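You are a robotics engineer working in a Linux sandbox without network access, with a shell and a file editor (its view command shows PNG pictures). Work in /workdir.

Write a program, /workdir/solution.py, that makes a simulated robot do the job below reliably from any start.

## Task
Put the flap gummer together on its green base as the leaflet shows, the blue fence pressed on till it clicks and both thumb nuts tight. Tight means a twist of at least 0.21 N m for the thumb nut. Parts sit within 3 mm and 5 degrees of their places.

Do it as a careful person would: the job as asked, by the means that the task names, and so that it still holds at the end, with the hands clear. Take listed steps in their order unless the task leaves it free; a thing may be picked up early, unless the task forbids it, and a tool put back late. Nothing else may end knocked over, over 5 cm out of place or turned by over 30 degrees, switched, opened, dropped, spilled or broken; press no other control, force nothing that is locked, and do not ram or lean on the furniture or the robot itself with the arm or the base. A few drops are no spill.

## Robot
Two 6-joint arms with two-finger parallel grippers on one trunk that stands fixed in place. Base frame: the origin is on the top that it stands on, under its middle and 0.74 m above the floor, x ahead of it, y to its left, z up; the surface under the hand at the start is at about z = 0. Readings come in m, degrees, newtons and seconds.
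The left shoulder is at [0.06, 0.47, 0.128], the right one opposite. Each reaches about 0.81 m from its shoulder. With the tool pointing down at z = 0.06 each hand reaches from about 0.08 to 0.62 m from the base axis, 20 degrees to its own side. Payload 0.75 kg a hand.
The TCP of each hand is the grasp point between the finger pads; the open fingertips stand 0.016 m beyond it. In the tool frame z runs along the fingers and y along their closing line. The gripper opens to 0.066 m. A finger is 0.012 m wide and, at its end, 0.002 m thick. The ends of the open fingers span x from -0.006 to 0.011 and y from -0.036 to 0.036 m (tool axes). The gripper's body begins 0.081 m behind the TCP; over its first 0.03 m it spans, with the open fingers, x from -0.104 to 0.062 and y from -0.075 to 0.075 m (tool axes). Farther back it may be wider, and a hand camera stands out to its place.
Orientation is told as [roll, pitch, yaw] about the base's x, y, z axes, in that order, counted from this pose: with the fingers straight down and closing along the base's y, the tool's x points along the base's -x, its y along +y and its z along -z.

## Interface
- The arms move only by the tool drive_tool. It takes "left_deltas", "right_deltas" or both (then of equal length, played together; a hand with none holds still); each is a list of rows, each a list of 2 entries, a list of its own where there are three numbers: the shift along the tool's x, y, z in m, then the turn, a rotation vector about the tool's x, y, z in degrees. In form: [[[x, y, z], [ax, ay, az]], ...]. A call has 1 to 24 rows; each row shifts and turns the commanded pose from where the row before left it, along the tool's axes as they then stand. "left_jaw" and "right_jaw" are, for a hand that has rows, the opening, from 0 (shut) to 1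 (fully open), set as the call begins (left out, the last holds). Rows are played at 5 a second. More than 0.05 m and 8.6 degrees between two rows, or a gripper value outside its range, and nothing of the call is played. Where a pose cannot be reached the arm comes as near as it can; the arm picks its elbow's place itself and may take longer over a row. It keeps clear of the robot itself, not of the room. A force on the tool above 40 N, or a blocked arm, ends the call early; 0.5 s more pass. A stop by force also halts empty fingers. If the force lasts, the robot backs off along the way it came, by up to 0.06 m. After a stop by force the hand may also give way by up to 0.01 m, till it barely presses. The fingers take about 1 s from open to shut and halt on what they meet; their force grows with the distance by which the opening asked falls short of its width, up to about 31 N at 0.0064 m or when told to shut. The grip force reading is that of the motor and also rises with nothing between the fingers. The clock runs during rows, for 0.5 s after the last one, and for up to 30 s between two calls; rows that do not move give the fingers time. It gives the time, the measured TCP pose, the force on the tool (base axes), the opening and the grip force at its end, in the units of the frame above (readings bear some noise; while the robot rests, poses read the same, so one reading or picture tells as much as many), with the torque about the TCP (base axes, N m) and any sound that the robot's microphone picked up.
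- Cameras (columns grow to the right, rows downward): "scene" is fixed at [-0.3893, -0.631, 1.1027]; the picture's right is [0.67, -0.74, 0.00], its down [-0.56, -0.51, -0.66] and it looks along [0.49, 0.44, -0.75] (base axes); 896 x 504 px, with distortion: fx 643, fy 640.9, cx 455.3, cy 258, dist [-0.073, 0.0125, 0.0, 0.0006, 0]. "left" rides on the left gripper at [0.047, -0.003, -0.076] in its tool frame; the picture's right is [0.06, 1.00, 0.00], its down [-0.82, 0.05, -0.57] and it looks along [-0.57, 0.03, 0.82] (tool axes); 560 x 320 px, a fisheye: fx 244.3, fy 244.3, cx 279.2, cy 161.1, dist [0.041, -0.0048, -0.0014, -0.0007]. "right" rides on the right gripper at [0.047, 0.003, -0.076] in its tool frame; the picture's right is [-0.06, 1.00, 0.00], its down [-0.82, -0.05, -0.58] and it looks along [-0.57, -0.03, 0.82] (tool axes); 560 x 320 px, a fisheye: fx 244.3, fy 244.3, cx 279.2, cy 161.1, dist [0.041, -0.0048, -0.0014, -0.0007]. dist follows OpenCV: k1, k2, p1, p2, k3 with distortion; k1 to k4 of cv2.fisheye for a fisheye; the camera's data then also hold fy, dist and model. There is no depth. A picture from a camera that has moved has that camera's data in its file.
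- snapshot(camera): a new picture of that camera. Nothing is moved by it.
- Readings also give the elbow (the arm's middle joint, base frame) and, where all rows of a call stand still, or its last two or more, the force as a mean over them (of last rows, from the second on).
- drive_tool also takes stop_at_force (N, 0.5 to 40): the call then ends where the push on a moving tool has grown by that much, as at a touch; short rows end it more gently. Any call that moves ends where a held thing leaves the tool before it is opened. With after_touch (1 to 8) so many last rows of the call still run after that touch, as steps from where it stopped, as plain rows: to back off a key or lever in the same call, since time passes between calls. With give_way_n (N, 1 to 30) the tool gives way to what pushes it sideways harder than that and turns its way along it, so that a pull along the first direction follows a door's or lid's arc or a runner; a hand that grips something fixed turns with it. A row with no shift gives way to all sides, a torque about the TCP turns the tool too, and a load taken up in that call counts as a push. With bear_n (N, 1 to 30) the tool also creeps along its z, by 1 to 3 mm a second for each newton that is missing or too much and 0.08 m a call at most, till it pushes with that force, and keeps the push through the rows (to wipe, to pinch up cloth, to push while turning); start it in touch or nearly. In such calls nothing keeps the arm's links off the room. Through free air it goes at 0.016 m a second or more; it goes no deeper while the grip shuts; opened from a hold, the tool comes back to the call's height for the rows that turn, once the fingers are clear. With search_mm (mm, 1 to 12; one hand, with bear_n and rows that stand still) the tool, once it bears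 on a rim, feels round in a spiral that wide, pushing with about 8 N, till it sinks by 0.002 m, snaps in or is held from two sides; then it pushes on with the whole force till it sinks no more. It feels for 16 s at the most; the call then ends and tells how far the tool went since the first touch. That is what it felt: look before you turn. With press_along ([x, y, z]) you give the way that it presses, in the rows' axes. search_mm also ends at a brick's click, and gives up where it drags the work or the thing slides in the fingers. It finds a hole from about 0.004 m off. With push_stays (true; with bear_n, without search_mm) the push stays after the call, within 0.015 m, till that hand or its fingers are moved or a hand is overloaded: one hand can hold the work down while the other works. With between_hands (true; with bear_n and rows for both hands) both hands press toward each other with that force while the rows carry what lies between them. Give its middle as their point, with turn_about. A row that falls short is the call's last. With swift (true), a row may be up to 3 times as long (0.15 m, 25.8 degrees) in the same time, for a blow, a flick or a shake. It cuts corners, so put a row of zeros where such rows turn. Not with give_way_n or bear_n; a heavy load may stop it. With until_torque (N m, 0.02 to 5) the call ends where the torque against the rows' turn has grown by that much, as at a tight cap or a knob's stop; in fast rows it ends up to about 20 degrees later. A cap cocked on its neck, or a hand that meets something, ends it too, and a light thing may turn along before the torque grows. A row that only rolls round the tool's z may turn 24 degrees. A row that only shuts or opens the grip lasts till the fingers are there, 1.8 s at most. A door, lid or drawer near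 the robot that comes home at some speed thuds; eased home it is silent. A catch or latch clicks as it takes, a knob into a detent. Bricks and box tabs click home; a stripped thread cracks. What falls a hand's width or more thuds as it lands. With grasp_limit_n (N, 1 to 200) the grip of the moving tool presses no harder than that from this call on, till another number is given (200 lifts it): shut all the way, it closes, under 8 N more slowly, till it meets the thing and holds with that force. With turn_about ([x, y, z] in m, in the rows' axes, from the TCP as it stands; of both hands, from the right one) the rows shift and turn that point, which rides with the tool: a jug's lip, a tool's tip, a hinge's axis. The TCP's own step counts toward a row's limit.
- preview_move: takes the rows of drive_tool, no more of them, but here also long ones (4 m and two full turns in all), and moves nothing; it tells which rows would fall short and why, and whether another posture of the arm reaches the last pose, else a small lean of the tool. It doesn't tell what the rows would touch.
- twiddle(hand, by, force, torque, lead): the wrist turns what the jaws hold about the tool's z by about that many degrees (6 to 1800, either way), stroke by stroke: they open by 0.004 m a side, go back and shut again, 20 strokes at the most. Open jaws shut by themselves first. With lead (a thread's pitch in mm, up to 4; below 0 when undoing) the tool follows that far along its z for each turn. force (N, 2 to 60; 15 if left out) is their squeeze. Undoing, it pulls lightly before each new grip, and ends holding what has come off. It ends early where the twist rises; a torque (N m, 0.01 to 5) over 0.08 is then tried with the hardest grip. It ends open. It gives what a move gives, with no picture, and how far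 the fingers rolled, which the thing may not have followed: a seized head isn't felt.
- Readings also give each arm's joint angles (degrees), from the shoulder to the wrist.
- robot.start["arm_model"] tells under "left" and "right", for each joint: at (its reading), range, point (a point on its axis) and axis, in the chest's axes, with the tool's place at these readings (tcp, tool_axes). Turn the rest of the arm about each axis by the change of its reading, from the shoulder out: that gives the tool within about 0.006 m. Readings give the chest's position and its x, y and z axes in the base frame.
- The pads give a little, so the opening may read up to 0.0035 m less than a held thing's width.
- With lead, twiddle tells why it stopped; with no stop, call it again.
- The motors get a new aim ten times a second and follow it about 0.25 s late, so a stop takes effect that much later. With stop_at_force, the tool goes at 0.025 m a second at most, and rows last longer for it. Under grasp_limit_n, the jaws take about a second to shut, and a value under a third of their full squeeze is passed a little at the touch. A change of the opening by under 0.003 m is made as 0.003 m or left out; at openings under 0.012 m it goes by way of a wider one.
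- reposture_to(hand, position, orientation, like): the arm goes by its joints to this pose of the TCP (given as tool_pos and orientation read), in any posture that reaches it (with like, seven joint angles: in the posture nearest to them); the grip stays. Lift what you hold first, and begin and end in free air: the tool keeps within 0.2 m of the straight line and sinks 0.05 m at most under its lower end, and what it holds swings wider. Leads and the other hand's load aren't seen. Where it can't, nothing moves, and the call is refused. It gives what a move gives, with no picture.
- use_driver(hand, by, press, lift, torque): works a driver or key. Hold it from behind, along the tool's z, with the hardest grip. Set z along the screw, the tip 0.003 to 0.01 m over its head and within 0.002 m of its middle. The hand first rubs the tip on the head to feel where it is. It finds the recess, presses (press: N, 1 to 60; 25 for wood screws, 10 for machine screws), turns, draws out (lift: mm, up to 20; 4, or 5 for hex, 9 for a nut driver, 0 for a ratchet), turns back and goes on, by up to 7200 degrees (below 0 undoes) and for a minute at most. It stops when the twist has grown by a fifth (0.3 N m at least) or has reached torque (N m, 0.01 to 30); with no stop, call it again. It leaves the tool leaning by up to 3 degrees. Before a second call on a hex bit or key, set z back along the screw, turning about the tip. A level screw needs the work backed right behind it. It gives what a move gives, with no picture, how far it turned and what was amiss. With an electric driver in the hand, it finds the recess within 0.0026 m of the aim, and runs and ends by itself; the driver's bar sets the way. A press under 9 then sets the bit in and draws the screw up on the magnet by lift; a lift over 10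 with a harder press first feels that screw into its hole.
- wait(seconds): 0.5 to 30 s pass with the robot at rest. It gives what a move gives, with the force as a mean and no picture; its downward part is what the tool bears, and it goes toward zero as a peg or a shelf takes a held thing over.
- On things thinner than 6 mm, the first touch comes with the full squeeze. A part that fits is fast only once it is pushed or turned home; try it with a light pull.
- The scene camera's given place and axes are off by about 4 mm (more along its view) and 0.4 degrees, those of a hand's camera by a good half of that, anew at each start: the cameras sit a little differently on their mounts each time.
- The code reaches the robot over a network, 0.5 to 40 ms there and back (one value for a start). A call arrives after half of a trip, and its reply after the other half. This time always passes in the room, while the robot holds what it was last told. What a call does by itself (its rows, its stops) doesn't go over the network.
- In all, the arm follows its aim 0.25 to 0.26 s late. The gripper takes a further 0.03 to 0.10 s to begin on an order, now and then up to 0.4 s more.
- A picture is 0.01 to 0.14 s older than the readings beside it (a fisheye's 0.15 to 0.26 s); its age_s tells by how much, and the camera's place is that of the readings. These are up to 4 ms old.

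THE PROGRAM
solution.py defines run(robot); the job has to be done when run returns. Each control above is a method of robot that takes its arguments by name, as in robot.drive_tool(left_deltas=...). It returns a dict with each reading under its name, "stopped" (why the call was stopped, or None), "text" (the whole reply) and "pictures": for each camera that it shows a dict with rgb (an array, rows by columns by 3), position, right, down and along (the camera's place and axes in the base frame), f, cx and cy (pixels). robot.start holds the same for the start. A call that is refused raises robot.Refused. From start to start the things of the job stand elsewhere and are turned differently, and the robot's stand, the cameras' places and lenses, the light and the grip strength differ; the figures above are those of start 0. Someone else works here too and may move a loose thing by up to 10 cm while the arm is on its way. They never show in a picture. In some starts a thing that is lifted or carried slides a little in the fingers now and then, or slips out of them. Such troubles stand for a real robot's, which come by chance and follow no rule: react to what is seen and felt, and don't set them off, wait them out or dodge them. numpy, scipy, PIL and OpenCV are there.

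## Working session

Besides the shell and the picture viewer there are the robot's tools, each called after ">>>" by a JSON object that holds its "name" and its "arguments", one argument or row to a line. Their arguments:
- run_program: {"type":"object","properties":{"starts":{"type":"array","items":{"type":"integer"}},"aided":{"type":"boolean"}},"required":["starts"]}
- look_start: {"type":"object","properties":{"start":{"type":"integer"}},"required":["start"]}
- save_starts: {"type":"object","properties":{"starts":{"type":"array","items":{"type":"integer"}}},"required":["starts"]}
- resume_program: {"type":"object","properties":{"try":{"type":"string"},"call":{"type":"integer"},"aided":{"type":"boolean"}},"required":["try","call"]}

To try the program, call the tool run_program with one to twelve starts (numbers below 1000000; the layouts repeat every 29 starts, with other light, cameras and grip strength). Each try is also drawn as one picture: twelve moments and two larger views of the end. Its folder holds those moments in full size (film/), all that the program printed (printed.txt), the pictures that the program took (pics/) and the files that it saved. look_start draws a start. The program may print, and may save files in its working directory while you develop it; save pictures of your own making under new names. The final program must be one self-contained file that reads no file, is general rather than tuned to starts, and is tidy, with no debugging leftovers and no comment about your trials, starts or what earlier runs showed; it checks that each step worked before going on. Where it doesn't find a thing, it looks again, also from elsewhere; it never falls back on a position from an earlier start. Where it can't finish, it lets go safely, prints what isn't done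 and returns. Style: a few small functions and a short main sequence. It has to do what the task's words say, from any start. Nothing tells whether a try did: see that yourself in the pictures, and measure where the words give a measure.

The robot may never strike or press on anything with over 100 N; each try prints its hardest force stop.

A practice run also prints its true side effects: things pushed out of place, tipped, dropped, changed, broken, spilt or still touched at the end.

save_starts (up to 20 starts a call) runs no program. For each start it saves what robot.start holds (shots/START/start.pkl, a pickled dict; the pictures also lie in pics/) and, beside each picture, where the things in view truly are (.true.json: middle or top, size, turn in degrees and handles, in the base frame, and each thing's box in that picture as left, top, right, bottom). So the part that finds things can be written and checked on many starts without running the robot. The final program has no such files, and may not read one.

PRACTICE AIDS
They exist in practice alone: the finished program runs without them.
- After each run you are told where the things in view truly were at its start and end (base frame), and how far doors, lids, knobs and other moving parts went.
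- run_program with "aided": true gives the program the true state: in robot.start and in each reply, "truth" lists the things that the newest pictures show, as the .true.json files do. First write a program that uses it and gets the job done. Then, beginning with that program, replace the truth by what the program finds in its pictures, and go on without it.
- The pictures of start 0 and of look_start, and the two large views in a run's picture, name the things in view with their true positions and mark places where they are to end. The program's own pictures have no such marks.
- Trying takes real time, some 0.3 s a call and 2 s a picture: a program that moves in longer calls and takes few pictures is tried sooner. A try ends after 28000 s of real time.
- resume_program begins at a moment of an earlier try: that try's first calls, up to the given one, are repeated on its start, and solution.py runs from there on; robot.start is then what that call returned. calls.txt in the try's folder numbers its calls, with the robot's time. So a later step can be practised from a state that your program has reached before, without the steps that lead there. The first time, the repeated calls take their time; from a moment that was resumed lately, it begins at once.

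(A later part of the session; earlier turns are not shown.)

>>> {"name": "run_program", "arguments": {
  "starts": [1,6,0,12,19,22],
  "aided": true
}}

```text
start 1: the program ran to its end; ended at 1337 s after 1153 calls; force stops 0; side effects: none; picture: runs/016_start1/film.png
truly, at the start (base frame, m): paste pan middle [0.343, 0.293, 0.011], turned -88.0 degrees; bearing block middle [0.255, -0.076, 0.018], turned -93.0 degrees; bearing block middle [0.408, -0.268, 0.018], turned -42.0 degrees; bearing block middle [0.072, -0.25, 0.018], turned 103.0 degrees; bearing block middle [0.417, 0.179, 0.018], turned 149.0 degrees; gumming roller middle [0.198, 0.361, 0.03], turned -86.0 degrees; rubber roller middle [0.1, 0.219, 0.018], turned 114.0 degrees; feed board middle [0.394, 0.505, 0.01], turned 66.0 degrees; delivery board middle [0.56, 0.491, 0.005], turned -129.0 degrees; bearing cap middle [0.446, 0.055, 0.008], turned 105.0 degrees; bearing cap middle [0.361, -0.107, 0.008], turned 25.0 degrees; tie bar middle [0.466, 0.318, 0.005], turned -121.0 degrees; paper fence middle [0.269, -0.172, 0.008], turned 136.0 degrees; thumb nut middle [0.399, -0.178, 0.008], turned -9.0 degrees; thumb nut middle [0.112, -0.1, 0.008], turned 113.0 degrees; leaflet middle [0.516, -0.52, 0.133], turned -90.0 degrees
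truly, at the end (base frame, m): paste pan middle [0.263, 0.099, 0.023], turned -90.0 degrees; bearing block middle [0.261, 0.028, 0.03], turned -88.0 degrees; bearing block middle [0.408, -0.268, 0.018], turned -42.0 degrees; bearing block middle [0.072, -0.25, 0.018], turned 103.0 degrees; bearing block middle [0.262, 0.172, 0.03], turned 90.0 degrees; gumming roller middle [0.204, -0.149, 0.019], turned -91.0 degrees; rubber roller middle [0.1, 0.219, 0.018], turned 114.0 degrees; feed board middle [0.394, 0.505, 0.01], turned 66.0 degrees; delivery board middle [0.56, 0.491, 0.005], turned -129.0 degrees; bearing cap middle [0.446, 0.055, 0.008], turned 105.0 degrees; bearing cap middle [0.361, -0.107, 0.008], turned 25.0 degrees; tie bar middle [0.466, 0.318, 0.005], turned -121.0 degrees; paper fence middle [0.269, -0.172, 0.008], turned 136.0 degrees; thumb nut middle [0.399, -0.178, 0.008], turned -9.0 degrees; thumb nut middle [0.112, -0.1, 0.008], turned 113.0 degrees; blue spacer middle [0.227, -0.315, 0.01], turned -89.0 degrees
0.0 -0.3 -0.7 | -0.1 -0.3 0.0]
1125   over entry [-3.8 0.3 13.1 | 1.5 1.2 0.6]
1127    held 0.64 104 [2.4 -0.2 -4.2 | -0.0 27.6 -0.3]
1127    held wide 0.64 111 [-0.3 -0.3 -2.7 | -0.1 29.2 -0.8]
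1127    base 0.84 323 [-0.2 -0.1 -0.6 | -0.1 0.0 -0.0]
1127   over entry [1.0 2.7 10.5 | 1.1 -0.7 0.5]
1129    held 0.62 102 [2.2 -0.3 -4.1 | -0.0 27.6 -0.3]
1129    held wide 0.63 106 [-0.3 -0.2 -2.7 | -0.1 29.2 -0.9]
1129    base 0.82 325 [0.2 0.1 0.6 | 0.1 -0.1 -0.0]
1129   over entry [0.7 2.1 10.2 | 0.7 -0.9 0.1]
1131    held 0.62 100 [2.1 -0.2 -4.0 | -0.1 27.6 -0.3]
1131    held wide 0.64 107 [-0.3 -0.2 -2.6 | -0.1 29.0 -0.9]
1131    base 0.84 340 [-0.1 0.1 -0.1 | -0.0 -0.0 -0.0]
1131   over entry [0.9 1.9 10.0 | 0.7 -0.8 0.2]
1133    held 0.61 96 [2.5 -0.3 -4.3 | -0.0 27.6 -0.3]
1133    held wide 0.61 101 [-0.2 -0.2 -2.7 | -0.1 29.1 -0.8]
1133    base 0.84 337 [0.2 0.2 -0.0 | 0.0 -0.0 0.0]
1133   over entry [0.6 1.7 10.1 | 0.6 -0.9 0.1]
1135    held 0.57 91 [2.1 -0.3 -4.1 | -0.0 27.6 -0.3]
1135    held wide 0.56 91 [-0.2 -0.3 -3.0 | -0.1 29.4 -0.9]
1135    base 0.83 328 [0.1 -0.1 0.2 | 0.1 -0.0 -0.0]
1135   over entry [0.1 1.1 9.3 | 0.8 -0.3 0.1]
1137    held 0.60 100 [1.9 -0.2 -3.8 | -0.1 27.6 -0.3]
1137    held wide 0.64 114 [-0.3 -0.1 -2.4 | -0.2 28.8 -0.8]
1137    base 0.81 324 [0.2 0.1 0.0 | 0.0 0.0 0.1]
1137   over entry [0.1 2.3 9.6 | 0.6 -0.6 0.2]
1139   dipped [1.6 2.2 3.3 | 0.1 -0.2 0.7] F [-1.5, 2.8, 3.1] 
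1140       bear 6 {'search_mm': 3} F [3.9, -1.3, 3.8] {'the left tool went since the first touch': [-0.0048, 0.0033, -0.0048]}
1141    lowered -2 [0.2 -1.4 9.8 | -0.1 -0.9 0.4] F [-4.7, 11.2, 18.1] 
1143    held 0.66 102 [2.4 -0.3 -5.7 | 0.0 28.9 0.0]
1143    held wide 0.80 120 [1.7 -0.5 -5.8 | -0.0 29.9 -0.4]
1143    base 0.78 342 [-0.4 0.4 -0.2 | 0.4 -0.1 0.1]
1143   in seat [-1.2 -1.1 11.7 | -0.1 1.0 0.3]
the gumming roller does not go onto its guides
1148    held 0.54 129 [1.7 -0.3 -5.6 | 0.0 29.4 -0.0]
1148    held wide 0.77 183 [-0.3 -0.1 -1.8 | -0.0 26.5 0.1]
1150    lowered -2 [0.9 2.0 7.5 | 0.2 -1.1 0.3] F [0.5, 3.8, 7.2] 
Traceback (most recent call last):
  File "solution.py", line 1625, in run
    _run(SPY)
    ~~~~^^^^^
  File "solution.py", line 1544, in run
    fill(bench, seat)
    ~~~~^^^^^^^^^^^^^
  File "solution.py", line 1533, in fill
    raise Trouble(f'the {seat.kind.name} would not go to its place')
<run_path>.Trouble: the gumming roller would not go to its place









































cpu 122 calls 1153

start 6: the program ran to its end; ended at 1178 s after 1077 calls; force stops 0; side effects: none; picture: runs/016_start6/film.png
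truly, at the start (base frame, m): paste pan middle [0.466, 0.201, 0.011], turned 39.0 degrees; bearing block middle [0.244, 0.216, 0.018], turned -85.0 degrees; bearing block middle [0.136, -0.049, 0.018], turned 79.0 degrees; bearing block middle [0.099, 0.026, 0.018], turned 13.0 degrees; bearing block middle [0.409, -0.224, 0.018], turned -174.0 degrees; gumming roller middle [0.077, 0.237, 0.019], turned -57.0 degrees; rubber roller middle [0.483, 0.45, 0.028], turned -103.0 degrees; feed board middle [0.359, 0.525, 0.01], turned -37.0 degrees; delivery board middle [0.494, 0.408, 0.005], turned -92.0 degrees; bearing cap middle [0.477, -0.095, 0.008], turned 124.0 degrees; bearing cap middle [0.354, -0.272, 0.008], turned -147.0 degrees; tie bar middle [0.593, 0.396, 0.005], turned 74.0 degrees; paper fence middle [0.339, -0.172, 0.008], turned 29.0 degrees; thumb nut middle [0.068, -0.186, 0.008], turned 93.0 degrees; thumb nut middle [0.468, 0.026, 0.008], turned -73.0 degrees; roller rest middle [0.282, 0.335, 0.018], turned -90.0 degrees
truly, at the end (base frame, m): paste pan middle [0.313, 0.049, 0.023], turned 90.0 degrees; bearing block middle [0.311, 0.122, 0.03], turned -90.0 degrees; bearing block middle [0.136, -0.049, 0.018], turned 79.0 degrees; bearing block middle [0.099, 0.026, 0.018], turned 13.0 degrees; bearing block middle [0.313, -0.022, 0.03], turned 91.0 degrees; gumming roller middle [0.121, 0.203, 0.019], turned -102.0 degrees; rubber roller middle [0.483, 0.45, 0.028], turned -103.0 degrees; feed board middle [0.359, 0.525, 0.01], turned -37.0 degrees; delivery board middle [0.494, 0.408, 0.005], turned -92.0 degrees; bearing cap middle [0.477, -0.095, 0.008], turned 124.0 degrees; bearing cap middle [0.354, -0.272, 0.008], turned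 -147.0 degrees; tie bar middle [0.593, 0.396, 0.005], turned 74.0 degrees; paper fence middle [0.339, -0.172, 0.008], turned 29.0 degrees; thumb nut middle [0.068, -0.186, 0.008], turned 93.0 degrees; thumb nut middle [0.468, 0.026, 0.008], turned -73.0 degrees; roller rest middle [0.282, 0.335, 0.018], turned -90.0 degrees
   0.    0.41 -0.45 -0.16] [0.6 2.  0.1 0. ]
1052       trim [0.   0.   0.   0.06 0.23 0.19] [-0.8 -0.3 -0.1 -0.2]
1053       trim [ 0.    0.    0.   -0.1  -0.01  0.27] [ 0.2 -0.2  0.  -0.2]
1054    held 0.66 85 [-0.3 -0.0 -1.2 | -0.0 8.6 -0.3]
1054    held wide 0.65 83 [-0.3 -0.1 -1.2 | -0.0 8.6 -0.3]
1054    base 0.71 337 [-0.5 1.2 -0.5 | 0.3 0.1 -0.1]
1054   over entry [0.3 0.9 3.5 | 0.5 0.5 0.3]
1054       trim [ 0.    0.    0.   -0.2   0.09  0.35] [ 0.1 -0.7  0.  -0.3]
1055       trim [0.   0.   0.   0.16 0.02 0.3 ] [-0.3  0.4 -0.  -0.4]
1056    held 0.65 84 [-0.2 0.1 -0.8 | -0.0 8.3 -0.2]
1056    held wide 0.71 89 [-0.3 0.2 -0.2 | -0.0 7.9 -0.3]
1056    base 0.77 378 [-0.3 -0.9 0.1 | -0.3 -0.0 0.0]
1056   over entry [-0.3 0.6 2.6 | 0.3 0.6 0.3]
1056       trim [ 0.    0.    0.   -0.23 -0.09  0.36] [ 0.7 -0.4  0.1 -0.3]
1057       trim [ 0.    0.    0.   -0.03 -0.04  0.31] [ 0.2  0.1  0.  -0.3]
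1058    held 0.71 91 [-0.3 0.2 -0.2 | -0.0 7.9 -0.3]
1058    held wide 0.74 97 [-0.3 0.2 -0.1 | -0.1 7.8 -0.4]
1058    base 0.73 351 [0.8 -0.0 -0.1 | 0.2 -0.0 0.0]
1058   over entry [-0.5 -0.3 2.0 | 0.2 0.1 0.3]
1058       trim [ 0.    0.    0.   -0.03 -0.24  0.33] [ 0.8  0.5  0.1 -0.3]
1059       trim [0.   0.   0.   0.21 0.12 0.26] [-0.7  0.4 -0.1 -0.4]
1060       trim [ 0.    0.    0.   -0.18  0.11  0.32] [-0.  -0.7 -0.  -0.3]
1061       trim [ 0.    0.    0.    0.1  -0.01  0.31] [-0.1  0.3 -0.  -0.4]
1062   dipped [-0.2 -0.6 -8.6 | -0.1 1.0 0.7] F [-3.1, 5.2, 0.8] 
1063    lowered -2 [1.4 -0.5 3.5 | 0.2 -0.4 0.6] F [1.8, -4.5, 3.2] 
1064    lowered -5 [1.5 -0.3 3.3 | 0.4 -0.6 0.6] F [-4.8, 8.3, 13.1] 
1065    lowered -8 [1.5 -0.3 3.3 | 0.3 -0.7 0.6] F [-5.0, 8.0, 16.0] 
1067    held 0.65 67 [-0.6 0.0 -0.4 | -0.0 9.9 -0.2]
1067    held wide 0.62 71 [-0.5 0.1 -0.8 | -0.0 10.1 -0.3]
1067    base 0.71 359 [0.1 0.1 0.8 | -0.2 0.2 0.1]
1067   in seat [1.0 -0.4 2.8 | 0.3 1.6 0.4]
the gumming roller does not go onto its guides
1072    held 0.83 231 [-1.3 -0.1 -1.6 | -0.1 11.0 -0.4]
1074    lowered -2 [3.3 1.3 7.1 | 0.3 -1.2 0.3] F [-2.2, 10.8, 27.9] 
Traceback (most recent call last):
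  File "solution.py", line 1625, in run
    _run(SPY)
    ~~~~^^^^^
  File "solution.py", line 1544, in run
    fill(bench, seat)
    ~~~~^^^^^^^^^^^^^
  File "solution.py", line 1533, in fill
    raise Trouble(f'the {seat.kind.name} would not go to its place')
<run_path>.Trouble: the gumming roller would not go to its place









































cpu 126 calls 1077

start 0: the program ran to its end; ended at 1009 s after 935 calls; force stops 1, the hardest at 44 N; side effects: none; picture: runs/016_start0/film.png
truly, at the start (base frame, m): paste pan middle [0.393, 0.221, 0.011], turned -101.0 degrees; bearing block middle [0.193, -0.211, 0.018], turned -76.0 degrees; bearing block middle [0.434, -0.018, 0.018], turned -172.0 degrees; bearing block middle [0.116, -0.027, 0.018], turned -172.0 degrees; bearing block middle [0.33, -0.198, 0.018], turned 66.0 degrees; gumming roller middle [0.589, 0.28, 0.028], turned -42.0 degrees; rubber roller middle [0.22, 0.276, 0.03], turned -100.0 degrees; feed board middle [0.31, 0.463, 0.01], turned -124.0 degrees; delivery board middle [0.579, 0.281, 0.005], turned -50.0 degrees; bearing cap middle [0.427, -0.218, 0.008], turned 86.0 degrees; bearing cap middle [0.037, -0.179, 0.008], turned -64.0 degrees; tie bar middle [0.498, 0.1, 0.005], turned -96.0 degrees; paper fence middle [0.375, -0.379, 0.008], turned -90.0 degrees; thumb nut middle [0.113, -0.206, 0.008], turned 162.0 degrees; thumb nut middle [0.294, -0.335, 0.008], turned -180.0 degrees; roller rest middle [0.184, 0.282, 0.018], turned -100.0 degrees
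truly, at the end (base frame, m): paste pan middle [0.313, -0.001, 0.023], turned -90.0 degrees; bearing block middle [0.312, -0.073, 0.03], turned -90.0 degrees; bearing block middle [0.313, 0.072, 0.03], turned 90.0 degrees; bearing block middle [0.116, -0.027, 0.018], turned -172.0 degrees; bearing block middle [0.33, -0.198, 0.018], turned 66.0 degrees; gumming roller middle [0.481, 0.451, 0.019], turned -46.0 degrees; rubber roller middle [0.22, 0.276, 0.03], turned -100.0 degrees; feed board middle [0.31, 0.463, 0.01], turned -124.0 degrees; delivery board middle [0.579, 0.281, 0.005], turned -50.0 degrees; bearing cap middle [0.427, -0.218, 0.008], turned 86.0 degrees; bearing cap middle [0.037, -0.179, 0.008], turned -64.0 degrees; tie bar middle [0.498, 0.1, 0.005], turned -96.0 degrees; paper fence middle [0.375, -0.379, 0.008], turned -90.0 degrees; thumb nut middle [0.113, -0.206, 0.008], turned 162.0 degrees; thumb nut middle [0.294, -0.335, 0.008], turned -180.0 degrees; letter g block middle [0.377, -0.425, 0.012], turned -83.0 degrees
399 [-0.0 0.0 -0.6 | 0.1 0.1 -0.1]
 907   over entry [-0.1 0.5 0.7 | -0.3 0.6 -0.2]
 909    held 0.77 102 [-1.9 0.1 0.3 | -0.0 3.2 -0.1]
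 909    base 0.75 389 [-0.2 0.1 0.2 | -0.0 0.0 -0.0]
 909   over entry [0.1 0.1 0.6 | -0.2 0.4 -0.1]
 911    held 0.78 104 [-1.9 0.0 0.0 | -0.0 3.3 -0.1]
 911    base 0.75 406 [0.1 0.3 0.3 | -0.0 -0.0 0.1]
 911   over entry [-0.8 0.1 0.9 | -0.2 0.9 -0.2]
 913    held 0.83 109 [-1.9 0.1 0.3 | -0.0 3.2 -0.1]
 913    base 0.81 413 [0.2 -0.2 -0.2 | 0.2 0.0 -0.0]
 913   over entry [-1.1 -0.0 1.2 | -0.1 0.5 -0.2]
 915    held 0.79 105 [-1.9 -0.0 -0.1 | -0.0 3.4 -0.1]
 915    base 0.77 411 [-0.0 -0.1 0.2 | -0.3 -0.0 -0.0]
 915   over entry [-0.5 -0.5 2.7 | -0.2 0.8 -0.1]
 915       trim [ 0.    0.    0.    0.02 -0.3  -0.07] [0.9 0.6 0.1 0.1]
 916       trim [ 0.    0.    0.    0.08 -0.25 -0.1 ] [0.6 0.7 0.1 0.1]
 917       trim [ 0.    0.    0.    0.14 -0.12 -0.12] [0.1 0.6 0.  0.1]
 918    held 0.82 109 [-1.9 -0.1 -0.4 | -0.0 3.6 -0.2]
 918    base 0.76 388 [-0.1 0.1 -0.2 | -0.0 0.0 -0.0]
 918   over entry [-0.0 0.2 3.5 | -0.1 0.9 -0.0]
 918       trim [ 0.    0.    0.   -0.05 -0.12 -0.02] [0.5 0.1 0.1 0. ]
 919   dipped [-2.0 -1.0 -8.8 | -0.8 2.3 -0.1] F [-3.3, 6.3, -0.2] {'stops so far': '1, the hardest at 44 N'}
 920    lowered -2 [0.9 -0.1 2.8 | -0.3 0.2 -0.1] F [1.6, -1.6, 4.0] {'stops so far': '1, the hardest at 44 N'}
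 921    lowered -5 [1.2 -0.1 2.7 | -0.2 0.1 -0.1] F [-1.6, 3.6, 14.1] {'stops so far': '1, the hardest at 44 N'}
 922    lowered -8 [1.1 -0.1 2.6 | -0.0 -0.1 -0.1] F [-2.8, 4.4, 16.8] {'stops so far': '1, the hardest at 44 N'}
 924    held 0.76 84 [-2.1 -0.1 -0.2 | 0.0 5.2 -0.0]
 924    base 0.75 395 [-0.2 -0.6 -0.2 | -0.1 -0.1 0.1]
 924   in seat [0.8 0.4 2.9 | -0.0 1.6 -0.4]
the gumming roller does not go onto its guides
 929    held 0.85 242 [-2.8 0.1 -0.8 | -0.0 6.0 -0.2]
 931    lowered -2 [0.9 2.1 5.8 | 0.7 -0.7 0.1] F [-3.9, -0.1, 13.5] {'stops so far': '1, the hardest at 44 N'}
 932    lowered -5 [1.7 2.4 5.7 | 1.0 -1.0 0.0] F [-7.2, 0.9, 20.8] {'stops so far': '1, the hardest at 44 N'}
Traceback (most recent call last):
  File "solution.py", line 1625, in run
    _run(SPY)
    ~~~~^^^^^
  File "solution.py", line 1544, in run
    fill(bench, seat)
    ~~~~^^^^^^^^^^^^^
  File "solution.py", line 1533, in fill
    raise Trouble(f'the {seat.kind.name} would not go to its place')
<run_path>.Trouble: the gumming roller would not go to its place









































cpu 96 calls 935

start 12: the program ran to its end; ended at 632 s after 481 calls; force stops 0; side effects: none; picture: runs/016_start12/film.png
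truly, at the start (base frame, m): paste pan middle [0.343, 0.196, 0.011], turned -174.0 degrees; bearing block middle [0.292, -0.341, 0.018], turned -19.0 degrees; bearing block middle [0.426, -0.082, 0.018], turned 137.0 degrees; bearing block middle [0.226, -0.174, 0.018], turned 151.0 degrees; bearing block middle [0.176, -0.324, 0.018], turned -6.0 degrees; gumming roller middle [0.213, 0.296, 0.022], turned 8.0 degrees; rubber roller middle [0.54, 0.35, 0.018], turned -106.0 degrees; feed board middle [0.375, 0.441, 0.01], turned -107.0 degrees; delivery board middle [0.478, 0.404, 0.005], turned -86.0 degrees; bearing cap middle [0.401, 0.056, 0.008], turned -149.0 degrees; bearing cap middle [0.354, -0.352, 0.008], turned 149.0 degrees; tie bar middle [0.428, 0.189, 0.005], turned -89.0 degrees; paper fence middle [0.318, -0.184, 0.008], turned -97.0 degrees; thumb nut middle [0.473, -0.372, 0.008], turned -5.0 degrees; thumb nut middle [0.373, -0.236, 0.008], turned -89.0 degrees; roller rest middle [0.123, 0.272, 0.018], turned -77.0 degrees
truly, at the end (base frame, m): paste pan middle [0.263, 0.0, 0.023], turned -90.0 degrees; bearing block middle [0.263, 0.073, 0.03], turned 90.0 degrees; bearing block middle [0.146, -0.048, 0.015], turned 0.0 degrees; bearing block middle [0.123, -0.079, 0.009], turned -15.0 degrees; bearing block middle [0.263, -0.072, 0.03], turned 89.0 degrees; gumming roller middle [0.262, -0.01, 0.044], turned -90.0 degrees; rubber roller middle [0.54, 0.35, 0.018], turned -106.0 degrees; feed board middle [0.221, -0.001, 0.052], turned -85.0 degrees; delivery board middle [0.322, 0.0, 0.057], turned -90.0 degrees; bearing cap middle [0.401, 0.056, 0.008], turned -149.0 degrees; bearing cap middle [0.354, -0.352, 0.008], turned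 149.0 degrees; tie bar middle [0.428, 0.189, 0.005], turned -89.0 degrees; paper fence middle [0.224, 0.056, 0.066], turned 95.0 degrees; thumb nut middle [0.473, -0.372, 0.008], turned -5.0 degrees; thumb nut middle [0.373, -0.236, 0.008], turned -89.0 degrees; leaflet middle [0.582, -0.029, 0.133], turned -93.0 degrees
0.0 0.5 | 0.1 0.1 -0.1]
 418    width 17.4 [1.1 0.0 0.4 | 0.0 0.3 0.0]
 420    held 0.75 185 [1.3 -0.1 -0.2 | -0.0 -0.3 0.4]
 422    held 0.69 165 [1.2 -0.0 -0.2 | -0.1 -0.1 0.2]
 422    held wide 0.69 166 [1.2 -0.0 -0.2 | -0.2 -0.1 0.3]
 424    lowered -2 [-0.7 1.1 9.2 | 0.3 0.8 -0.1] F [-1.5, -3.0, 17.5] 
 427 MOVE bearing block left score -0.0 seat grip [13.0 0.0 41.0 | 0.0 0.0 180.0] from [210.4 -13.2 69.2 | -0.0 -0.0 -92.4] to [266.9 70.7 48.5 | 0.0 0.0 -0.1]
 430    follow 0.23 0.03 43 [-1.4 -2.1 -0.2 | 0.3 -0.1 6.6]
 430    follow 0.22 0.04 40 [9.2 -0.9 -0.9 | 0.3 0.0 6.5]
the bearing block is not where it was
 439 MOVE bearing block right score -6.1 relay grip [13.0 0.0 41.0 | 0.0 0.0 180.0] from [428.4 -81.9 0.7 | 0.0 0.0 45.9] to [210.3 -2.9 62.0 | -0.0 -0.0 -98.9]
 441    follow 0.89 0.79 166 [-0.2 -4.5 -1.2 | 0.1 -0.2 -0.9]
 443    follow 0.84 0.74 199 [-0.6 -0.3 -0.1 | -0.1 -0.4 0.3]
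 445    follow 0.85 0.65 233 [0.2 -0.0 -0.3 | -0.2 -0.5 -0.1]
 445       trim [ 0.    0.    0.    0.05 -0.07 -0.02] [ 0.   0.3 -0.   0. ]
 448    grasp miss [-1.1 0.2 -0.6 | 0.0 -1.0 0.0]
 449    width 17.4 [-0.9 0.0 0.8 | 0.0 -1.0 0.0]
 451    held 0.63 156 [-0.4 -0.0 -0.0 | 0.0 -1.4 -0.2]
 451    held wide 0.62 155 [-0.4 -0.0 -0.1 | 0.1 -1.4 -0.2]
 453    held 0.63 150 [-0.3 -0.0 -0.2 | 0.1 -1.2 -0.3]
 453    held wide 0.63 149 [-0.3 -0.0 -0.2 | 0.2 -1.2 -0.3]
 455    lowered -2 [-2.0 -0.2 11.2 | -0.0 1.1 0.1] F [-2.1, -3.3, 19.1] 
 458 MOVE bearing block left score -0.0 seat grip [13.0 0.0 41.0 | 0.0 0.0 180.0] from [210.4 -0.9 71.2 | -0.0 -0.0 -98.8] to [266.9 70.7 48.5 | 0.0 0.0 -0.1]
 461    follow 0.11 0.02 31 [0.1 -5.0 3.3 | 0.1 0.1 5.5]
 461    follow 0.11 0.03 21 [-0.3 -5.1 4.7 | -0.1 0.1 5.9]
the bearing block is not where it was
 478 MOVE bearing block right score -8.3 relay grip [0.0 4.0 33.1 | -4.7 4.7 89.9] from [486.0 -209.7 -0.1 | 0.0 0.0 86.9] to [210.1 -11.9 62.0 | 0.0 0.0 -69.8]
 480    follow 0.10 0.41 30 [5.0 -1.5 2.5 | 0.1 0.2 -3.5]
 480    follow 0.22 0.54 63 [6.4 -11.0 10.7 | -0.1 0.1 -0.2]
the bearing block is not where it was
Traceback (most recent call last):
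  File "solution.py", line 1625, in run
    _run(SPY)
    ~~~~^^^^^
  File "solution.py", line 1544, in run
    fill(bench, seat)
    ~~~~^^^^^^^^^^^^^
  File "solution.py", line 1533, in fill
    raise Trouble(f'the {seat.kind.name} would not go to its place')
<run_path>.Trouble: the bearing block would not go to its place









































cpu 83 calls 481

start 19: the program ran to its end; ended at 1515 s after 1203 calls; force stops 0; side effects: none; picture: runs/016_start19/film.png
truly, at the start (base frame, m): paste pan middle [0.407, 0.288, 0.011], turned -79.0 degrees; bearing block middle [0.142, 0.049, 0.018], turned 74.0 degrees; bearing block middle [0.148, -0.316, 0.018], turned -52.0 degrees; bearing block middle [0.368, -0.111, 0.018], turned -121.0 degrees; bearing block middle [0.569, -0.223, 0.018], turned -61.0 degrees; gumming roller middle [0.179, 0.269, 0.023], turned 179.0 degrees; rubber roller middle [0.352, 0.051, 0.03], turned -173.0 degrees; feed board middle [0.399, 0.522, 0.01], turned -1.0 degrees; delivery board middle [0.651, 0.409, 0.005], turned -40.0 degrees; bearing cap middle [0.262, -0.247, 0.008], turned -120.0 degrees; bearing cap middle [0.226, -0.116, 0.008], turned 127.0 degrees; tie bar middle [0.478, 0.232, 0.005], turned -91.0 degrees; paper fence middle [0.39, -0.282, 0.008], turned 132.0 degrees; thumb nut middle [0.444, -0.064, 0.008], turned -140.0 degrees; thumb nut middle [0.291, -0.137, 0.008], turned -17.0 degrees; blue spacer middle [0.277, -0.365, 0.01], turned -89.0 degrees
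truly, at the end (base frame, m): paste pan middle [0.312, 0.049, 0.023], turned -90.0 degrees; bearing block middle [0.311, 0.122, 0.03], turned -90.0 degrees; bearing block middle [0.148, -0.316, 0.018], turned -52.0 degrees; bearing block middle [0.311, -0.022, 0.03], turned 90.0 degrees; bearing block middle [0.569, -0.223, 0.018], turned -61.0 degrees; gumming roller middle [0.524, 0.456, 0.019], turned 76.0 degrees; rubber roller middle [0.301, 0.43, 0.018], turned -41.0 degrees; feed board middle [0.399, 0.522, 0.01], turned -1.0 degrees; delivery board middle [0.651, 0.409, 0.005], turned -40.0 degrees; bearing cap middle [0.262, -0.247, 0.008], turned -120.0 degrees; bearing cap middle [0.226, -0.116, 0.008], turned 127.0 degrees; tie bar middle [0.478, 0.232, 0.005], turned -91.0 degrees; paper fence middle [0.39, -0.282, 0.008], turned 132.0 degrees; thumb nut middle [0.444, -0.064, 0.008], turned -140.0 degrees; thumb nut middle [0.291, -0.137, 0.008], turned -17.0 degrees; letter g block middle [0.377, -0.375, 0.012], turned -83.0 degrees
the measured one'}
1178    held 0.70 133 [3.4 -0.3 -5.4 | 0.1 9.2 0.9]
1178    held wide 0.81 153 [3.2 -0.4 -5.5 | 0.1 9.9 1.0]
1178    base 0.83 303 [-0.2 0.4 -0.7 | 0.2 0.5 -0.3]
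1178   over entry [5.6 0.4 10.0 | -0.6 5.1 3.2]
1180    held 0.71 126 [2.4 -0.3 -5.2 | 0.1 10.3 0.7]
1180    held wide 0.75 139 [3.0 -0.4 -5.5 | 0.1 10.3 0.9]
1180    base 0.87 301 [0.1 0.2 -0.0 | -0.2 -0.0 0.0]
1180   over entry [4.2 1.1 7.3 | 0.2 0.2 0.1]
1182    held 0.71 125 [2.0 -0.3 -4.9 | 0.1 10.5 0.7]
1182    held wide 0.75 133 [2.4 -0.4 -5.1 | 0.1 10.5 0.8]
1182    base 0.85 299 [0.1 0.2 0.1 | 0.0 -0.0 -0.1]
1182   over entry [4.4 0.5 7.2 | 0.1 -0.3 0.1]
1184    held 0.70 119 [1.4 -0.3 -4.6 | 0.1 10.8 0.6]
1184    held wide 0.69 115 [1.2 -0.2 -4.2 | 0.1 10.5 0.8]
1184    base 0.84 291 [-0.2 0.0 -0.0 | 0.1 0.0 0.0]
1184   over entry [4.5 1.1 7.2 | 0.1 -0.1 0.1]
1186    held 0.68 116 [1.0 -0.2 -4.3 | 0.1 10.8 0.6]
1186    held wide 0.71 118 [1.2 -0.2 -4.1 | 0.1 10.4 0.8]
1186    base 0.84 294 [0.1 0.0 -0.1 | 0.0 -0.0 0.0]
1186   over entry [4.0 0.8 6.6 | 0.2 -0.2 0.1]
1188    held 0.69 120 [1.2 -0.2 -4.3 | 0.1 10.7 0.7]
1188    held wide 0.73 125 [1.3 -0.2 -4.1 | 0.1 10.4 0.8]
1188    base 0.84 302 [0.1 0.1 0.1 | 0.0 -0.0 -0.0]
1188   over entry [3.5 1.0 6.6 | 0.1 -0.4 0.1]
1188       trim [ 0.    0.    0.    0.41  0.73 -0.15] [-2.8 -0.5 -0.3 -0.1]
1189       trim [ 0.    0.    0.    0.19 -0.07 -0.09] [-0.1  0.6 -0.   0. ]
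1190    held 0.73 120 [2.0 -0.4 -5.1 | 0.1 10.7 0.7]
1190    held wide 0.77 128 [2.9 -0.5 -5.6 | 0.1 10.7 0.8]
1190    base 0.82 306 [-0.1 0.4 0.2 | 0.1 0.0 -0.0]
1190   over entry [1.1 0.5 7.2 | 0.1 0.1 -0.1]
1190       trim [ 0.    0.    0.    0.07  0.04 -0.16] [-0.2  0.1 -0.   0.1]
1191   dipped [1.8 0.5 2.9 | -0.2 0.2 -0.0] F [-4.8, 7.5, -3.1] 
1192       bear 6 {'search_mm': 3} F [2.6, 5.7, 5.4] {'the left tool went since the first touch': [-0.0028, 0.0033, -0.003]}
the gumming roller does not go onto its guides
1198    held 0.96 246 [0.4 -0.1 -2.9 | 0.0 9.9 -0.1]
1200    lowered -2 [0.0 -2.2 9.4 | -0.7 -0.1 0.2] F [-2.5, 0.5, 17.2] 
Traceback (most recent call last):
  File "solution.py", line 1625, in run
    _run(SPY)
    ~~~~^^^^^
  File "solution.py", line 1544, in run
    fill(bench, seat)
    ~~~~^^^^^^^^^^^^^
  File "solution.py", line 1533, in fill
    raise Trouble(f'the {seat.kind.name} would not go to its place')
<run_path>.Trouble: the gumming roller would not go to its place









































cpu 151 calls 1203

start 22: the program ran to its end; ended at 1483 s after 1144 calls; force stops 0; side effects: none; picture: runs/016_start22/film.png
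truly, at the start (base frame, m): paste pan middle [0.396, 0.34, 0.011], turned -88.0 degrees; bearing block middle [0.118, 0.214, 0.018], turned -48.0 degrees; bearing block middle [0.239, -0.045, 0.018], turned -51.0 degrees; bearing block middle [0.319, -0.114, 0.018], turned 19.0 degrees; bearing block middle [0.458, -0.096, 0.018], turned -168.0 degrees; gumming roller middle [0.147, 0.319, 0.019], turned -7.0 degrees; rubber roller middle [0.44, 0.37, 0.018], turned -88.0 degrees; feed board middle [0.401, 0.56, 0.01], turned -81.0 degrees; delivery board middle [0.591, 0.472, 0.005], turned -170.0 degrees; bearing cap middle [0.45, 0.123, 0.008], turned -122.0 degrees; bearing cap middle [0.443, -0.03, 0.008], turned 86.0 degrees; tie bar middle [0.492, 0.33, 0.005], turned -89.0 degrees; paper fence middle [0.447, -0.196, 0.008], turned 65.0 degrees; thumb nut middle [0.066, 0.078, 0.008], turned 138.0 degrees; thumb nut middle [0.378, -0.099, 0.008], turned 163.0 degrees; letter a block middle [0.383, -0.47, 0.012], turned -88.0 degrees
truly, at the end (base frame, m): paste pan middle [0.311, 0.15, 0.023], turned -90.0 degrees; bearing block middle [0.313, 0.222, 0.03], turned 90.0 degrees; bearing block middle [0.313, 0.077, 0.03], turned 90.0 degrees; bearing block middle [0.313, 0.222, 0.067], turned -91.0 degrees; bearing block middle [0.257, 0.619, 0.018], turned -132.0 degrees; gumming roller middle [0.313, 0.14, 0.044], turned -90.0 degrees; rubber roller middle [0.44, 0.37, 0.018], turned -88.0 degrees; feed board middle [0.252, 0.149, 0.062], turned -91.0 degrees; delivery board middle [0.372, 0.149, 0.057], turned -90.0 degrees; bearing cap middle [0.45, 0.123, 0.008], turned -122.0 degrees; bearing cap middle [0.443, -0.03, 0.008], turned 86.0 degrees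; tie bar middle [0.492, 0.33, 0.005], turned -89.0 degrees; paper fence middle [0.253, 0.207, 0.07], turned -91.0 degrees; thumb nut middle [0.066, 0.078, 0.008], turned 138.0 degrees; thumb nut middle [0.378, -0.099, 0.008], turned 163.0 degrees; roller rest middle [0.282, 0.435, 0.018], turned -90.0 degrees
1.3 -1.0 -0.1]
1118    held 0.68 169 [0.5 -0.0 -0.1 | -0.0 2.5 -0.1]
1118    held wide 0.66 183 [0.4 -0.0 -0.1 | -0.0 3.1 -0.1]
1118    base 0.77 636 [-0.5 -0.6 0.3 | 0.0 0.0 -0.2]
1118   over entry [1.1 -1.7 15.1 | -2.4 -2.3 -0.1]
1120    held 0.68 189 [0.4 0.0 -0.2 | -0.1 2.7 -0.2]
1120    held wide 0.68 189 [0.4 0.1 -0.2 | -0.2 2.9 -0.2]
1120    base 0.76 559 [0.3 -0.1 0.0 | -0.2 -0.2 -0.0]
1120   over entry [2.3 -1.2 14.1 | -0.8 -0.5 0.3]
1122    held 0.73 179 [0.4 0.0 -0.1 | -0.1 2.7 -0.1]
1122    held wide 0.72 176 [0.5 0.1 -0.1 | -0.1 2.7 -0.2]
1122    base 0.76 573 [-0.2 0.4 0.1 | 0.1 0.1 -0.0]
1122   over entry [2.6 -0.6 11.4 | -0.7 -0.8 -0.0]
1124    held 0.73 179 [0.5 -0.0 -0.2 | 0.0 2.8 -0.0]
1124    held wide 0.72 178 [0.5 -0.0 -0.2 | 0.0 2.8 -0.0]
1124    base 0.77 567 [0.1 -0.6 -0.5 | -0.1 -0.1 0.1]
1124   over entry [0.5 -0.2 11.7 | -0.5 -0.3 0.1]
1126    held 0.74 180 [0.4 -0.0 -0.2 | 0.0 2.8 -0.1]
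1126    held wide 0.74 181 [0.4 -0.0 -0.2 | 0.0 2.9 -0.1]
1126    base 0.78 577 [0.4 0.1 0.4 | -0.0 -0.0 0.0]
1126   over entry [1.4 -0.3 11.5 | -0.5 -0.4 0.1]
1128    held 0.73 177 [0.5 0.0 -0.2 | -0.1 2.6 -0.2]
1128    held wide 0.69 191 [0.4 0.1 -0.2 | -0.1 3.1 -0.2]
1128    base 0.76 582 [-0.3 -0.0 0.0 | 0.2 0.2 0.1]
1128   over entry [-0.1 -1.0 12.0 | -0.6 -0.8 0.0]
1130    held 0.72 190 [0.4 0.0 -0.3 | -0.0 2.9 -0.1]
1130    held wide 0.74 180 [0.5 0.0 -0.2 | -0.0 2.8 -0.1]
1130    base 0.77 575 [0.1 -0.3 -0.2 | -0.1 -0.2 -0.0]
1130   over entry [0.5 -0.6 12.4 | -0.5 0.1 0.0]
1132   dipped [4.3 -2.0 3.6 | 0.3 -0.6 0.0] F [-2.9, 4.1, -1.2] 
1133       bear 6 {'search_mm': 3} F [-0.8, -0.6, 11.3] {'the left tool went since the first touch': [0.0014, -0.0016, 0.0001]}
the bearing block does not go onto its guides
1137    held 0.62 149 [0.5 -0.1 -0.2 | 0.0 2.8 -0.3]
1137    held wide 0.61 170 [0.4 -0.0 -0.1 | -0.0 4.0 -0.3]
1139    lowered -2 [1.2 0.8 3.4 | 0.2 -0.1 0.3] F [-4.0, -4.9, 26.8] 
1140    lowered -5 [1.6 2.4 3.1 | 0.6 -0.2 0.1] F [-5.2, -4.9, 31.1] 
1141    lowered -8 [1.6 4.6 3.0 | 1.2 -0.3 0.0] F [-8.1, -7.0, 36.9] 
Traceback (most recent call last):
  File "solution.py", line 1625, in run
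    _run(SPY)
    ~~~~^^^^^
  File "solution.py", line 1544, in run
    fill(bench, seat)
    ~~~~^^^^^^^^^^^^^
  File "solution.py", line 1533, in fill
    raise Trouble(f'the {seat.kind.name} would not go to its place')
<run_path>.Trouble: the bearing block would not go to its place









































cpu 145 calls 1144
```

```bash
cd /workdir && grep -v "held\|  base\|follow" runs/016_start22/printed.txt | cut -c1-170 | sed -n 20,175p
```

```text
  63 MOVE paste pan left score -16.7 relay grip [49.0 3.0 23.0 | 0.0 0.0 90.0] from [394.0 338.5 -0.3 | 0.0 0.0 92.9] to [519.5 546.9 0.0 | 0.0 0.0 22.4]
  70       trim [ 0.    0.    0.   -0.05 -0.4   0.07] [ 1.2 -0.8 -0.  -0. ]
  71       trim [ 0.    0.    0.    0.38 -0.14 -0.67] [ 0.9  0.7 -0.   0.5]
  72       trim [ 0.    0.    0.   -0.19 -0.12  0.38] [ 0.1 -0.7 -0.  -0.3]
  74    grasp miss [-0.2 -0.6 -0.5 | 0.3 -0.4 0.3]
  75    width 1.9 [0.2 0.0 -0.6 | -0.0 -0.3 -0.0]
  81    lowered -2 [0.9 0.1 3.0 | -0.2 -0.4 0.2] F [-2.5, -0.6, 7.8] 
  82    lowered -5 [2.2 -0.1 2.0 | -0.1 -0.7 0.1] F [0.4, 0.8, 12.4] 
  83    lowered -8 [3.3 -0.2 1.9 | -0.2 -1.0 -0.0] F [-0.9, -0.1, 13.7] 
  86 MOVE paste pan left score -1.0 seat grip [-13.9 0.0 29.7 | 9.4 0.0 179.8] from [522.7 548.0 -0.1 | 0.0 0.0 22.4] to [310.4 148.5 12.0 | 0.0 0.0 90.1]
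  92       trim [ 0.    0.    0.    0.14 -0.8  -0.31] [2.7 0.8 0.3 0.2]
  93       trim [ 0.    0.    0.    0.08 -0.26 -0.14] [0.9 0.3 0.1 0.1]
  94    grasp miss [-0.8 0.1 -0.3 | -0.0 0.1 -0.1]
  95    width 50.9 [-0.9 0.0 -0.4 | -0.0 -0.1 0.0]
  99   over entry [-2.3 0.4 73.5 | -0.3 -0.3 -0.5]
 101   over entry [-1.3 -2.9 14.5 | -0.3 0.6 0.1]
 103   over entry [-1.5 -1.9 5.8 | -0.0 0.5 0.1]
 103       trim [ 0.    0.    0.   -0.17  0.23  0.14] [ 0.3  1.   0.  -0.1]
 104       trim [ 0.    0.    0.    0.4  -0.5  -0.54] [-0.7 -2.2 -0.   0.4]
 105       trim [ 0.    0.    0.   -0.32  0.31  0.46] [ 0.2  1.5  0.  -0.3]
 106       trim [ 0.    0.    0.   -0.05 -0.14 -0.11] [-0.5 -0.2  0.   0.2]
 107   over entry [-1.0 -1.8 7.2 | 0.2 0.1 -0.1]
 107       trim [ 0.    0.    0.   -0.23 -0.    0.04] [-0.5  0.6  0.   0.1]
 108       trim [ 0.    0.    0.   -0.15 -0.12 -0.02] [-0.7  0.1  0.   0.1]
 109       trim [0.   0.   0.   0.02 0.21 0.01] [ 0.7  0.5  0.  -0. ]
 110       trim [ 0.    0.    0.    0.04 -0.28  0.08] [-0.7 -0.9 -0.  -0.1]
 111       trim [ 0.    0.    0.   -0.09  0.04  0.06] [-0.1  0.3  0.  -0. ]
 112   over entry [-1.9 -1.9 7.9 | 0.2 0.3 -0.0]
 112       trim [ 0.    0.    0.   -0.09  0.16  0.02] [0.3 0.7 0.  0. ]
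 113       trim [ 0.    0.    0.    0.31 -0.08 -0.15] [ 0.4 -1.  -0.  -0. ]
 114       trim [ 0.    0.    0.    0.23 -0.09 -0.  ] [ 0.2 -0.8 -0.  -0.1]
 115       trim [ 0.    0.    0.    0.08  0.27 -0.01] [ 1.   0.5 -0.  -0.1]
 116       trim [0.   0.   0.   0.01 0.23 0.02] [ 0.7  0.6  0.  -0. ]
 117       trim [ 0.    0.    0.    0.03 -0.26 -0.02] [-0.7 -0.8 -0.   0. ]
 119   over entry [-2.0 -2.5 8.6 | 0.2 0.3 -0.1]
 119       trim [ 0.    0.    0.   -0.19  0.23  0.02] [0.3 1.1 0.  0.1]
 120       trim [ 0.    0.    0.    0.24  0.03 -0.19] [ 0.6 -0.5 -0.   0.1]
 121       trim [ 0.    0.    0.    0.13  0.01 -0.14] [ 0.3 -0.3 -0.   0.1]
 122   over entry [-2.6 -2.1 8.7 | 0.3 0.3 -0.1]
 122       trim [ 0.    0.    0.    0.03  0.27 -0.15] [0.9 0.7 0.  0.1]
 123       trim [ 0.    0.    0.    0.05  0.06 -0.09] [ 0.3  0.  -0.   0.1]
 124   dipped [-1.9 -1.8 0.9 | 0.9 -0.6 -0.0] F [-3.8, 5.3, 10.2] 
 126   over entry [-3.3 -3.7 6.5 | 0.9 -0.7 -0.1]
 128   over entry [1.5 -1.0 3.9 | 0.4 -0.3 -0.1]
 128       trim [ 0.    0.    0.   -0.55 -0.39  0.25] [-2.3  0.4  0.   0.1]
 129       trim [ 0.    0.    0.   -0.08 -0.18  0.13] [-0.7 -0.3  0.  -0.1]
 130       trim [0.   0.   0.   0.15 0.01 0.04] [ 0.3 -0.4 -0.  -0.1]
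 131   over entry [-1.7 -1.3 4.9 | 0.4 0.4 0.1]
 131       trim [0.   0.   0.   0.01 0.21 0.04] [ 0.6  0.5 -0.  -0.1]
 132       trim [ 0.    0.    0.    0.11 -0.55 -0.36] [-1.4 -1.6 -0.   0.4]
 133       trim [ 0.    0.    0.   -0.07 -0.16 -0.17] [-0.6 -0.2  0.   0.2]
 134   over entry [-0.8 -1.3 6.0 | 0.6 0.1 -0.3]
 134       trim [ 0.    0.    0.   -0.14 -0.04 -0.2 ] [-0.4  0.3  0.   0.3]
 135   dipped [-1.5 -1.7 1.0 | 1.0 -0.4 -0.1] F [-4.1, 6.1, 9.8] 
 137   over entry [-3.7 -4.4 7.0 | 0.7 -0.5 -0.1]
 139   over entry [-0.6 -2.2 3.6 | 0.1 -0.1 -0.0]
 139       trim [ 0.    0.    0.   -0.39  0.23  0.15] [-0.1  1.6  0.   0. ]
 140       trim [ 0.    0.    0.    0.02 -0.1   0.11] [-0.3 -0.3  0.  -0.1]
 141   over entry [-0.8 -1.1 3.6 | 0.5 0.0 0.1]
 141       trim [ 0.    0.    0.   -0.11  0.1   0.17] [ 0.1  0.5  0.  -0.1]
 142   dipped [-0.0 0.1 -3.5 | 1.0 -0.7 0.1] F [-3.0, 3.6, 6.1] 
 143    lowered -2 [-0.4 -0.1 0.4 | -0.2 0.3 0.1] F [2.6, -3.3, 2.5] 
 145   in seat [-1.1 -0.7 0.2 | -0.2 0.4 -0.0]
 149   check base 0.89 part 1.00 0.84 116 [-0.4 -0.8 0.8 | 0.1 0.4 -0.1]
 149 MOVE bearing block left score -1.2 seat grip [5.8 0.0 41.0 | -20.4 -0.0 178.8] from [115.4 211.0 -0.9 | 0.0 0.0 42.0] to [310.0 220.3 12.0 | 0.0 0.0 0.1]
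 155       trim [ 0.    0.    0.    0.22 -0.28  0.32] [ 1.  -0.5 -0.1 -0.4]
 156    grasp miss [-0.1 -0.8 -0.0 | 1.0 0.3 0.5]
 157    width 17.5 [-0.5 -0.0 -0.1 | 0.0 0.2 -0.0]
 162   over entry [3.5 -4.6 27.5 | -1.1 -0.2 -0.3]
 164   over entry [0.5 -2.3 5.7 | -0.2 -0.1 -0.1]
 164       trim [ 0.    0.    0.    0.27  0.52 -0.11] [-0.4  2.3 -0.   0.1]
 165       trim [ 0.    0.    0.    0.28 -0.53 -0.13] [ 2.1 -1.1  0.3 -0. ]
 166       trim [ 0.    0.    0.    0.24  0.01 -0.02] [ 0.7  0.6  0.1 -0. ]
 167       trim [ 0.    0.    0.    0.24  0.01 -0.02] [ 0.7  0.6  0.1 -0. ]
 168       trim [ 0.    0.    0.   -0.16  0.03 -0.07] [-0.6 -0.3 -0.1  0.1]
 169   over entry [1.0 -0.5 7.0 | 0.4 -0.1 -0.1]
 169       trim [ 0.    0.    0.   -0.12  0.25 -0.03] [-1.   0.5 -0.1  0.1]
 170       trim [ 0.    0.    0.    0.16 -0.29  0.1 ] [ 1.2 -0.6  0.2 -0.2]
 171       trim [ 0.    0.    0.    0.19  0.09 -0.75] [0.4 0.5 0.1 0.7]
 172       trim [ 0.    0.    0.    0.13  0.09 -0.25] [0.2 0.6 0.  0.2]
 173   over entry [0.3 -1.4 7.9 | 0.2 0.0 -0.3]
 173       trim [ 0.    0.    0.    0.18  0.35 -0.33] [-0.3  1.5 -0.   0.4]
 174       trim [ 0.    0.    0.    0.12 -0.31 -0.28] [ 1.1 -0.8  0.1  0.2]
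 175       trim [ 0.    0.    0.   -0.06  0.05  0.21] [-0.3  0.1 -0.  -0.2]
 176   over entry [0.3 -1.0 9.0 | 0.3 -0.0 0.2]
 176       trim [0.   0.   0.   0.1  0.24 0.25] [-0.3  1.1 -0.  -0.2]
 177       trim [ 0.    0.    0.   -0.02 -0.05 -0.29] [ 0.1 -0.3 -0.   0.3]
 178   over entry [0.5 -0.8 9.3 | 0.3 0.0 -0.3]
 180   over entry [0.9 -1.3 6.6 | -0.2 0.2 0.2]
 180       trim [0.   0.   0.   0.01 0.36 0.28] [-0.9  1.3 -0.1 -0.2]
 181       trim [ 0.    0.    0.    0.02 -0.33 -0.34] [ 0.9 -1.1  0.1  0.3]
 182       trim [ 0.    0.    0.   -0.07  0.24 -0.01] [-0.8  0.6 -0.1  0.1]
 183       trim [ 0.    0.    0.    0.31 -0.09  0.02] [ 1.2  0.5  0.2 -0.1]
 184       trim [ 0.    0.    0.    0.01  0.17 -0.05] [-0.4  0.6 -0.   0.1]
 185   dipped [1.5 -0.6 0.3 | 1.0 0.9 -0.1] F [-6.9, 5.7, 11.7] 
 187   over entry [3.8 -3.6 5.9 | 0.5 0.8 0.0]
 189   over entry [0.9 -0.2 2.1 | 0.3 0.4 -0.1]
 189       trim [ 0.    0.    0.   -0.14  0.18 -0.07] [-0.9  0.2 -0.1  0.1]
 190       trim [ 0.    0.    0.    0.1  -0.09  0.06] [ 0.5 -0.   0.1 -0.1]
 191   over entry [0.3 -0.6 2.0 | 0.2 0.4 0.1]
 191       trim [0.   0.   0.   0.04 0.15 0.15] [-0.3  0.7 -0.  -0.1]
 192       trim [ 0.    0.    0.   -0.03 -0.05 -0.24] [ 0.  -0.3  0.   0.2]
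 193   over entry [-0.2 -0.8 2.4 | 0.1 0.8 -0.2]
 193       trim [ 0.    0.    0.    0.19  0.13 -0.22] [0.3 0.8 0.  0.2]
 194       trim [ 0.    0.    0.    0.1  -0.06 -0.07] [0.5 0.  0.1 0. ]
 195   over entry [-0.3 -1.0 2.6 | 0.2 0.7 -0.1]
 195       trim [ 0.    0.    0.    0.23  0.15 -0.17] [0.3 1.  0.1 0.2]
 196       trim [ 0.    0.    0.    0.11 -0.11 -0.13] [ 0.6 -0.1  0.1  0.1]
 197   over entry [-0.3 -0.9 3.3 | 0.3 0.8 -0.1]
 197       trim [ 0.    0.    0.    0.21  0.13 -0.13] [0.3 0.9 0.1 0.1]
 198       trim [ 0.    0.    0.    0.09 -0.09 -0.04] [ 0.5 -0.1  0.1  0. ]
 199   over entry [-0.3 -0.6 3.6 | 0.4 0.9 -0.1]
 199       trim [ 0.    0.    0.    0.16  0.08 -0.09] [0.3 0.6 0.1 0.1]
 200   dipped [0.4 0.3 -8.1 | 2.0 2.0 0.0] F [-0.7, 4.3, -1.3] 
 201    lowered 82 [0.6 0.5 80.3 | 0.4 0.3 0.3] F [1.9, -3.3, 0.3] 
 202    lowered 57 [0.2 1.1 55.9 | 0.2 0.2 0.1] F [-0.2, 0.0, 1.6] 
 203    lowered 32 [0.3 1.3 29.6 | 0.6 0.2 0.2] F [0.9, -0.1, 2.0] 
 204    lowered 7 [0.5 1.4 4.4 | 0.6 0.1 0.3] F [0.6, 0.1, 2.0] 
 205    lowered -2 [0.8 1.4 0.2 | 0.4 0.0 0.1] F [-5.2, 3.5, 15.8] 
 207   in seat [0.8 -0.4 -0.1 | 0.3 0.6 -0.2]
 211   check base 0.78 part 0.86 0.67 104 [-0.8 -0.5 0.1 | 0.2 2.2 -0.1]
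 211 MOVE bearing block left score -1.2 seat grip [5.8 0.0 41.0 | -20.4 -0.0 178.8] from [238.9 -46.7 0.1 | 0.0 0.0 39.8] to [309.4 75.6 12.0 | 0.0 0.0 0.3]
 218       trim [ 0.    0.    0.   -0.44 -0.01  0.57] [-1.3 -0.7  0.3 -0.5]
 219       trim [ 0.    0.    0.   -0.18  0.31  0.07] [-1.   0.7  0.1 -0.1]
 220       trim [ 0.    0.    0.   -0.16  0.14  0.05] [-0.7  0.2  0.1 -0. ]
 221    grasp miss [-0.0 1.4 0.2 | 0.4 0.0 0.2]
 222    width 17.5 [0.2 -0.0 -1.3 | 0.0 0.0 0.0]
 227   over entry [1.8 0.8 25.4 | 0.4 -0.5 0.2]
 229   over entry [-0.8 -2.1 4.1 | -0.1 0.8 0.4]
 229       trim [0.   0.   0.   0.39 0.32 0.47] [ 0.8  2.   0.1 -0.5]
 230       trim [ 0.    0.    0.   -0.13 -0.25  0.13] [ 0.  -1.1 -0.  -0.2]
 231       trim [ 0.    0.    0.    0.03  0.02 -0.09] [0.1 0.1 0.  0.1]
 232   over entry [0.5 -0.5 6.0 | 0.3 0.5 -0.0]
 232       trim [ 0.    0.    0.   -0.05  0.16 -0.01] [-0.5  0.5 -0.1  0. ]
 233   dipped [0.3 -0.1 -6.6 | 1.6 1.3 -0.1] F [-2.0, 4.0, 0.0] 
 234    lowered 83 [0.2 0.6 80.0 | 0.4 0.5 0.2] F [3.1, -4.7, -0.7] 
 235    lowered 58 [-0.3 1.2 58.0 | 0.3 0.0 0.0] F [-0.8, -0.4, 1.6] 
 236    lowered 33 [0.5 1.6 32.6 | 0.4 -0.1 0.1] F [-0.9, 1.3, 1.8] 
 237    lowered 8 [0.5 1.9 7.1 | 0.2 -0.0 0.2] F [-0.2, 0.9, 2.5] 
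 238    lowered -2 [0.2 1.8 0.0 | 0.1 0.0 0.4] F [-0.7, 2.2, 9.2] 
 240   in seat [-3.8 -0.7 3.5 | -0.3 7.5 0.0]
 243   over entry [-4.3 -2.2 0.9 | -0.1 7.4 -0.2]
 245   over entry [1.8 1.5 3.9 | 0.2 -7.0 -0.2]
 247   over entry [1.0 -3.1 6.2 | -0.1 0.6 -0.1]
 247       trim [0.   0.   0.   0.12 0.76 0.05] [-1.   3.  -0.1  0.1]
 248       trim [ 0.    0.    0.    0.03 -0.13 -0.05] [ 0.3 -0.4  0.   0. ]
 249   over entry [0.3 -1.0 5.9 | 0.3 0.9 -0.0]
 249       trim [0.   0.   0.   0.05 0.26 0.04] [-0.3  1.  -0.   0. ]
 250       trim [ 0.    0.    0.    0.05 -0.21 -0.13] [ 0.6 -0.7  0.1  0.1]
 251       trim [ 0.    0.    0.   -0.05  0.16  0.08] [-0.5  0.5 -0.1 -0. ]
 252       trim [ 0.    0.    0.    0.19 -0.08 -0.16] [0.8 0.  0.1 0.1]
 253       trim [ 0.    0.    0.   -0.19 -0.01  0.12] [-0.7 -0.4 -0.1 -0.1]
 254       trim [ 0.    0.    0.   -0.08 -0.06 -0.  ] [-0.2 -0.4 -0.   0. ]
 255   over entry [0.3 0.8 6.7 | 0.7 1.0 -0.1]
 255       trim [ 0.    0.    0.   -0.16 -0.14 -0.11] [-0.3 -0.8 -0.1  0.1]
 256       trim [ 0.    0.    0.    0.22  0.12 -0.14] [0.6 0.8 0.1 0.1]
```

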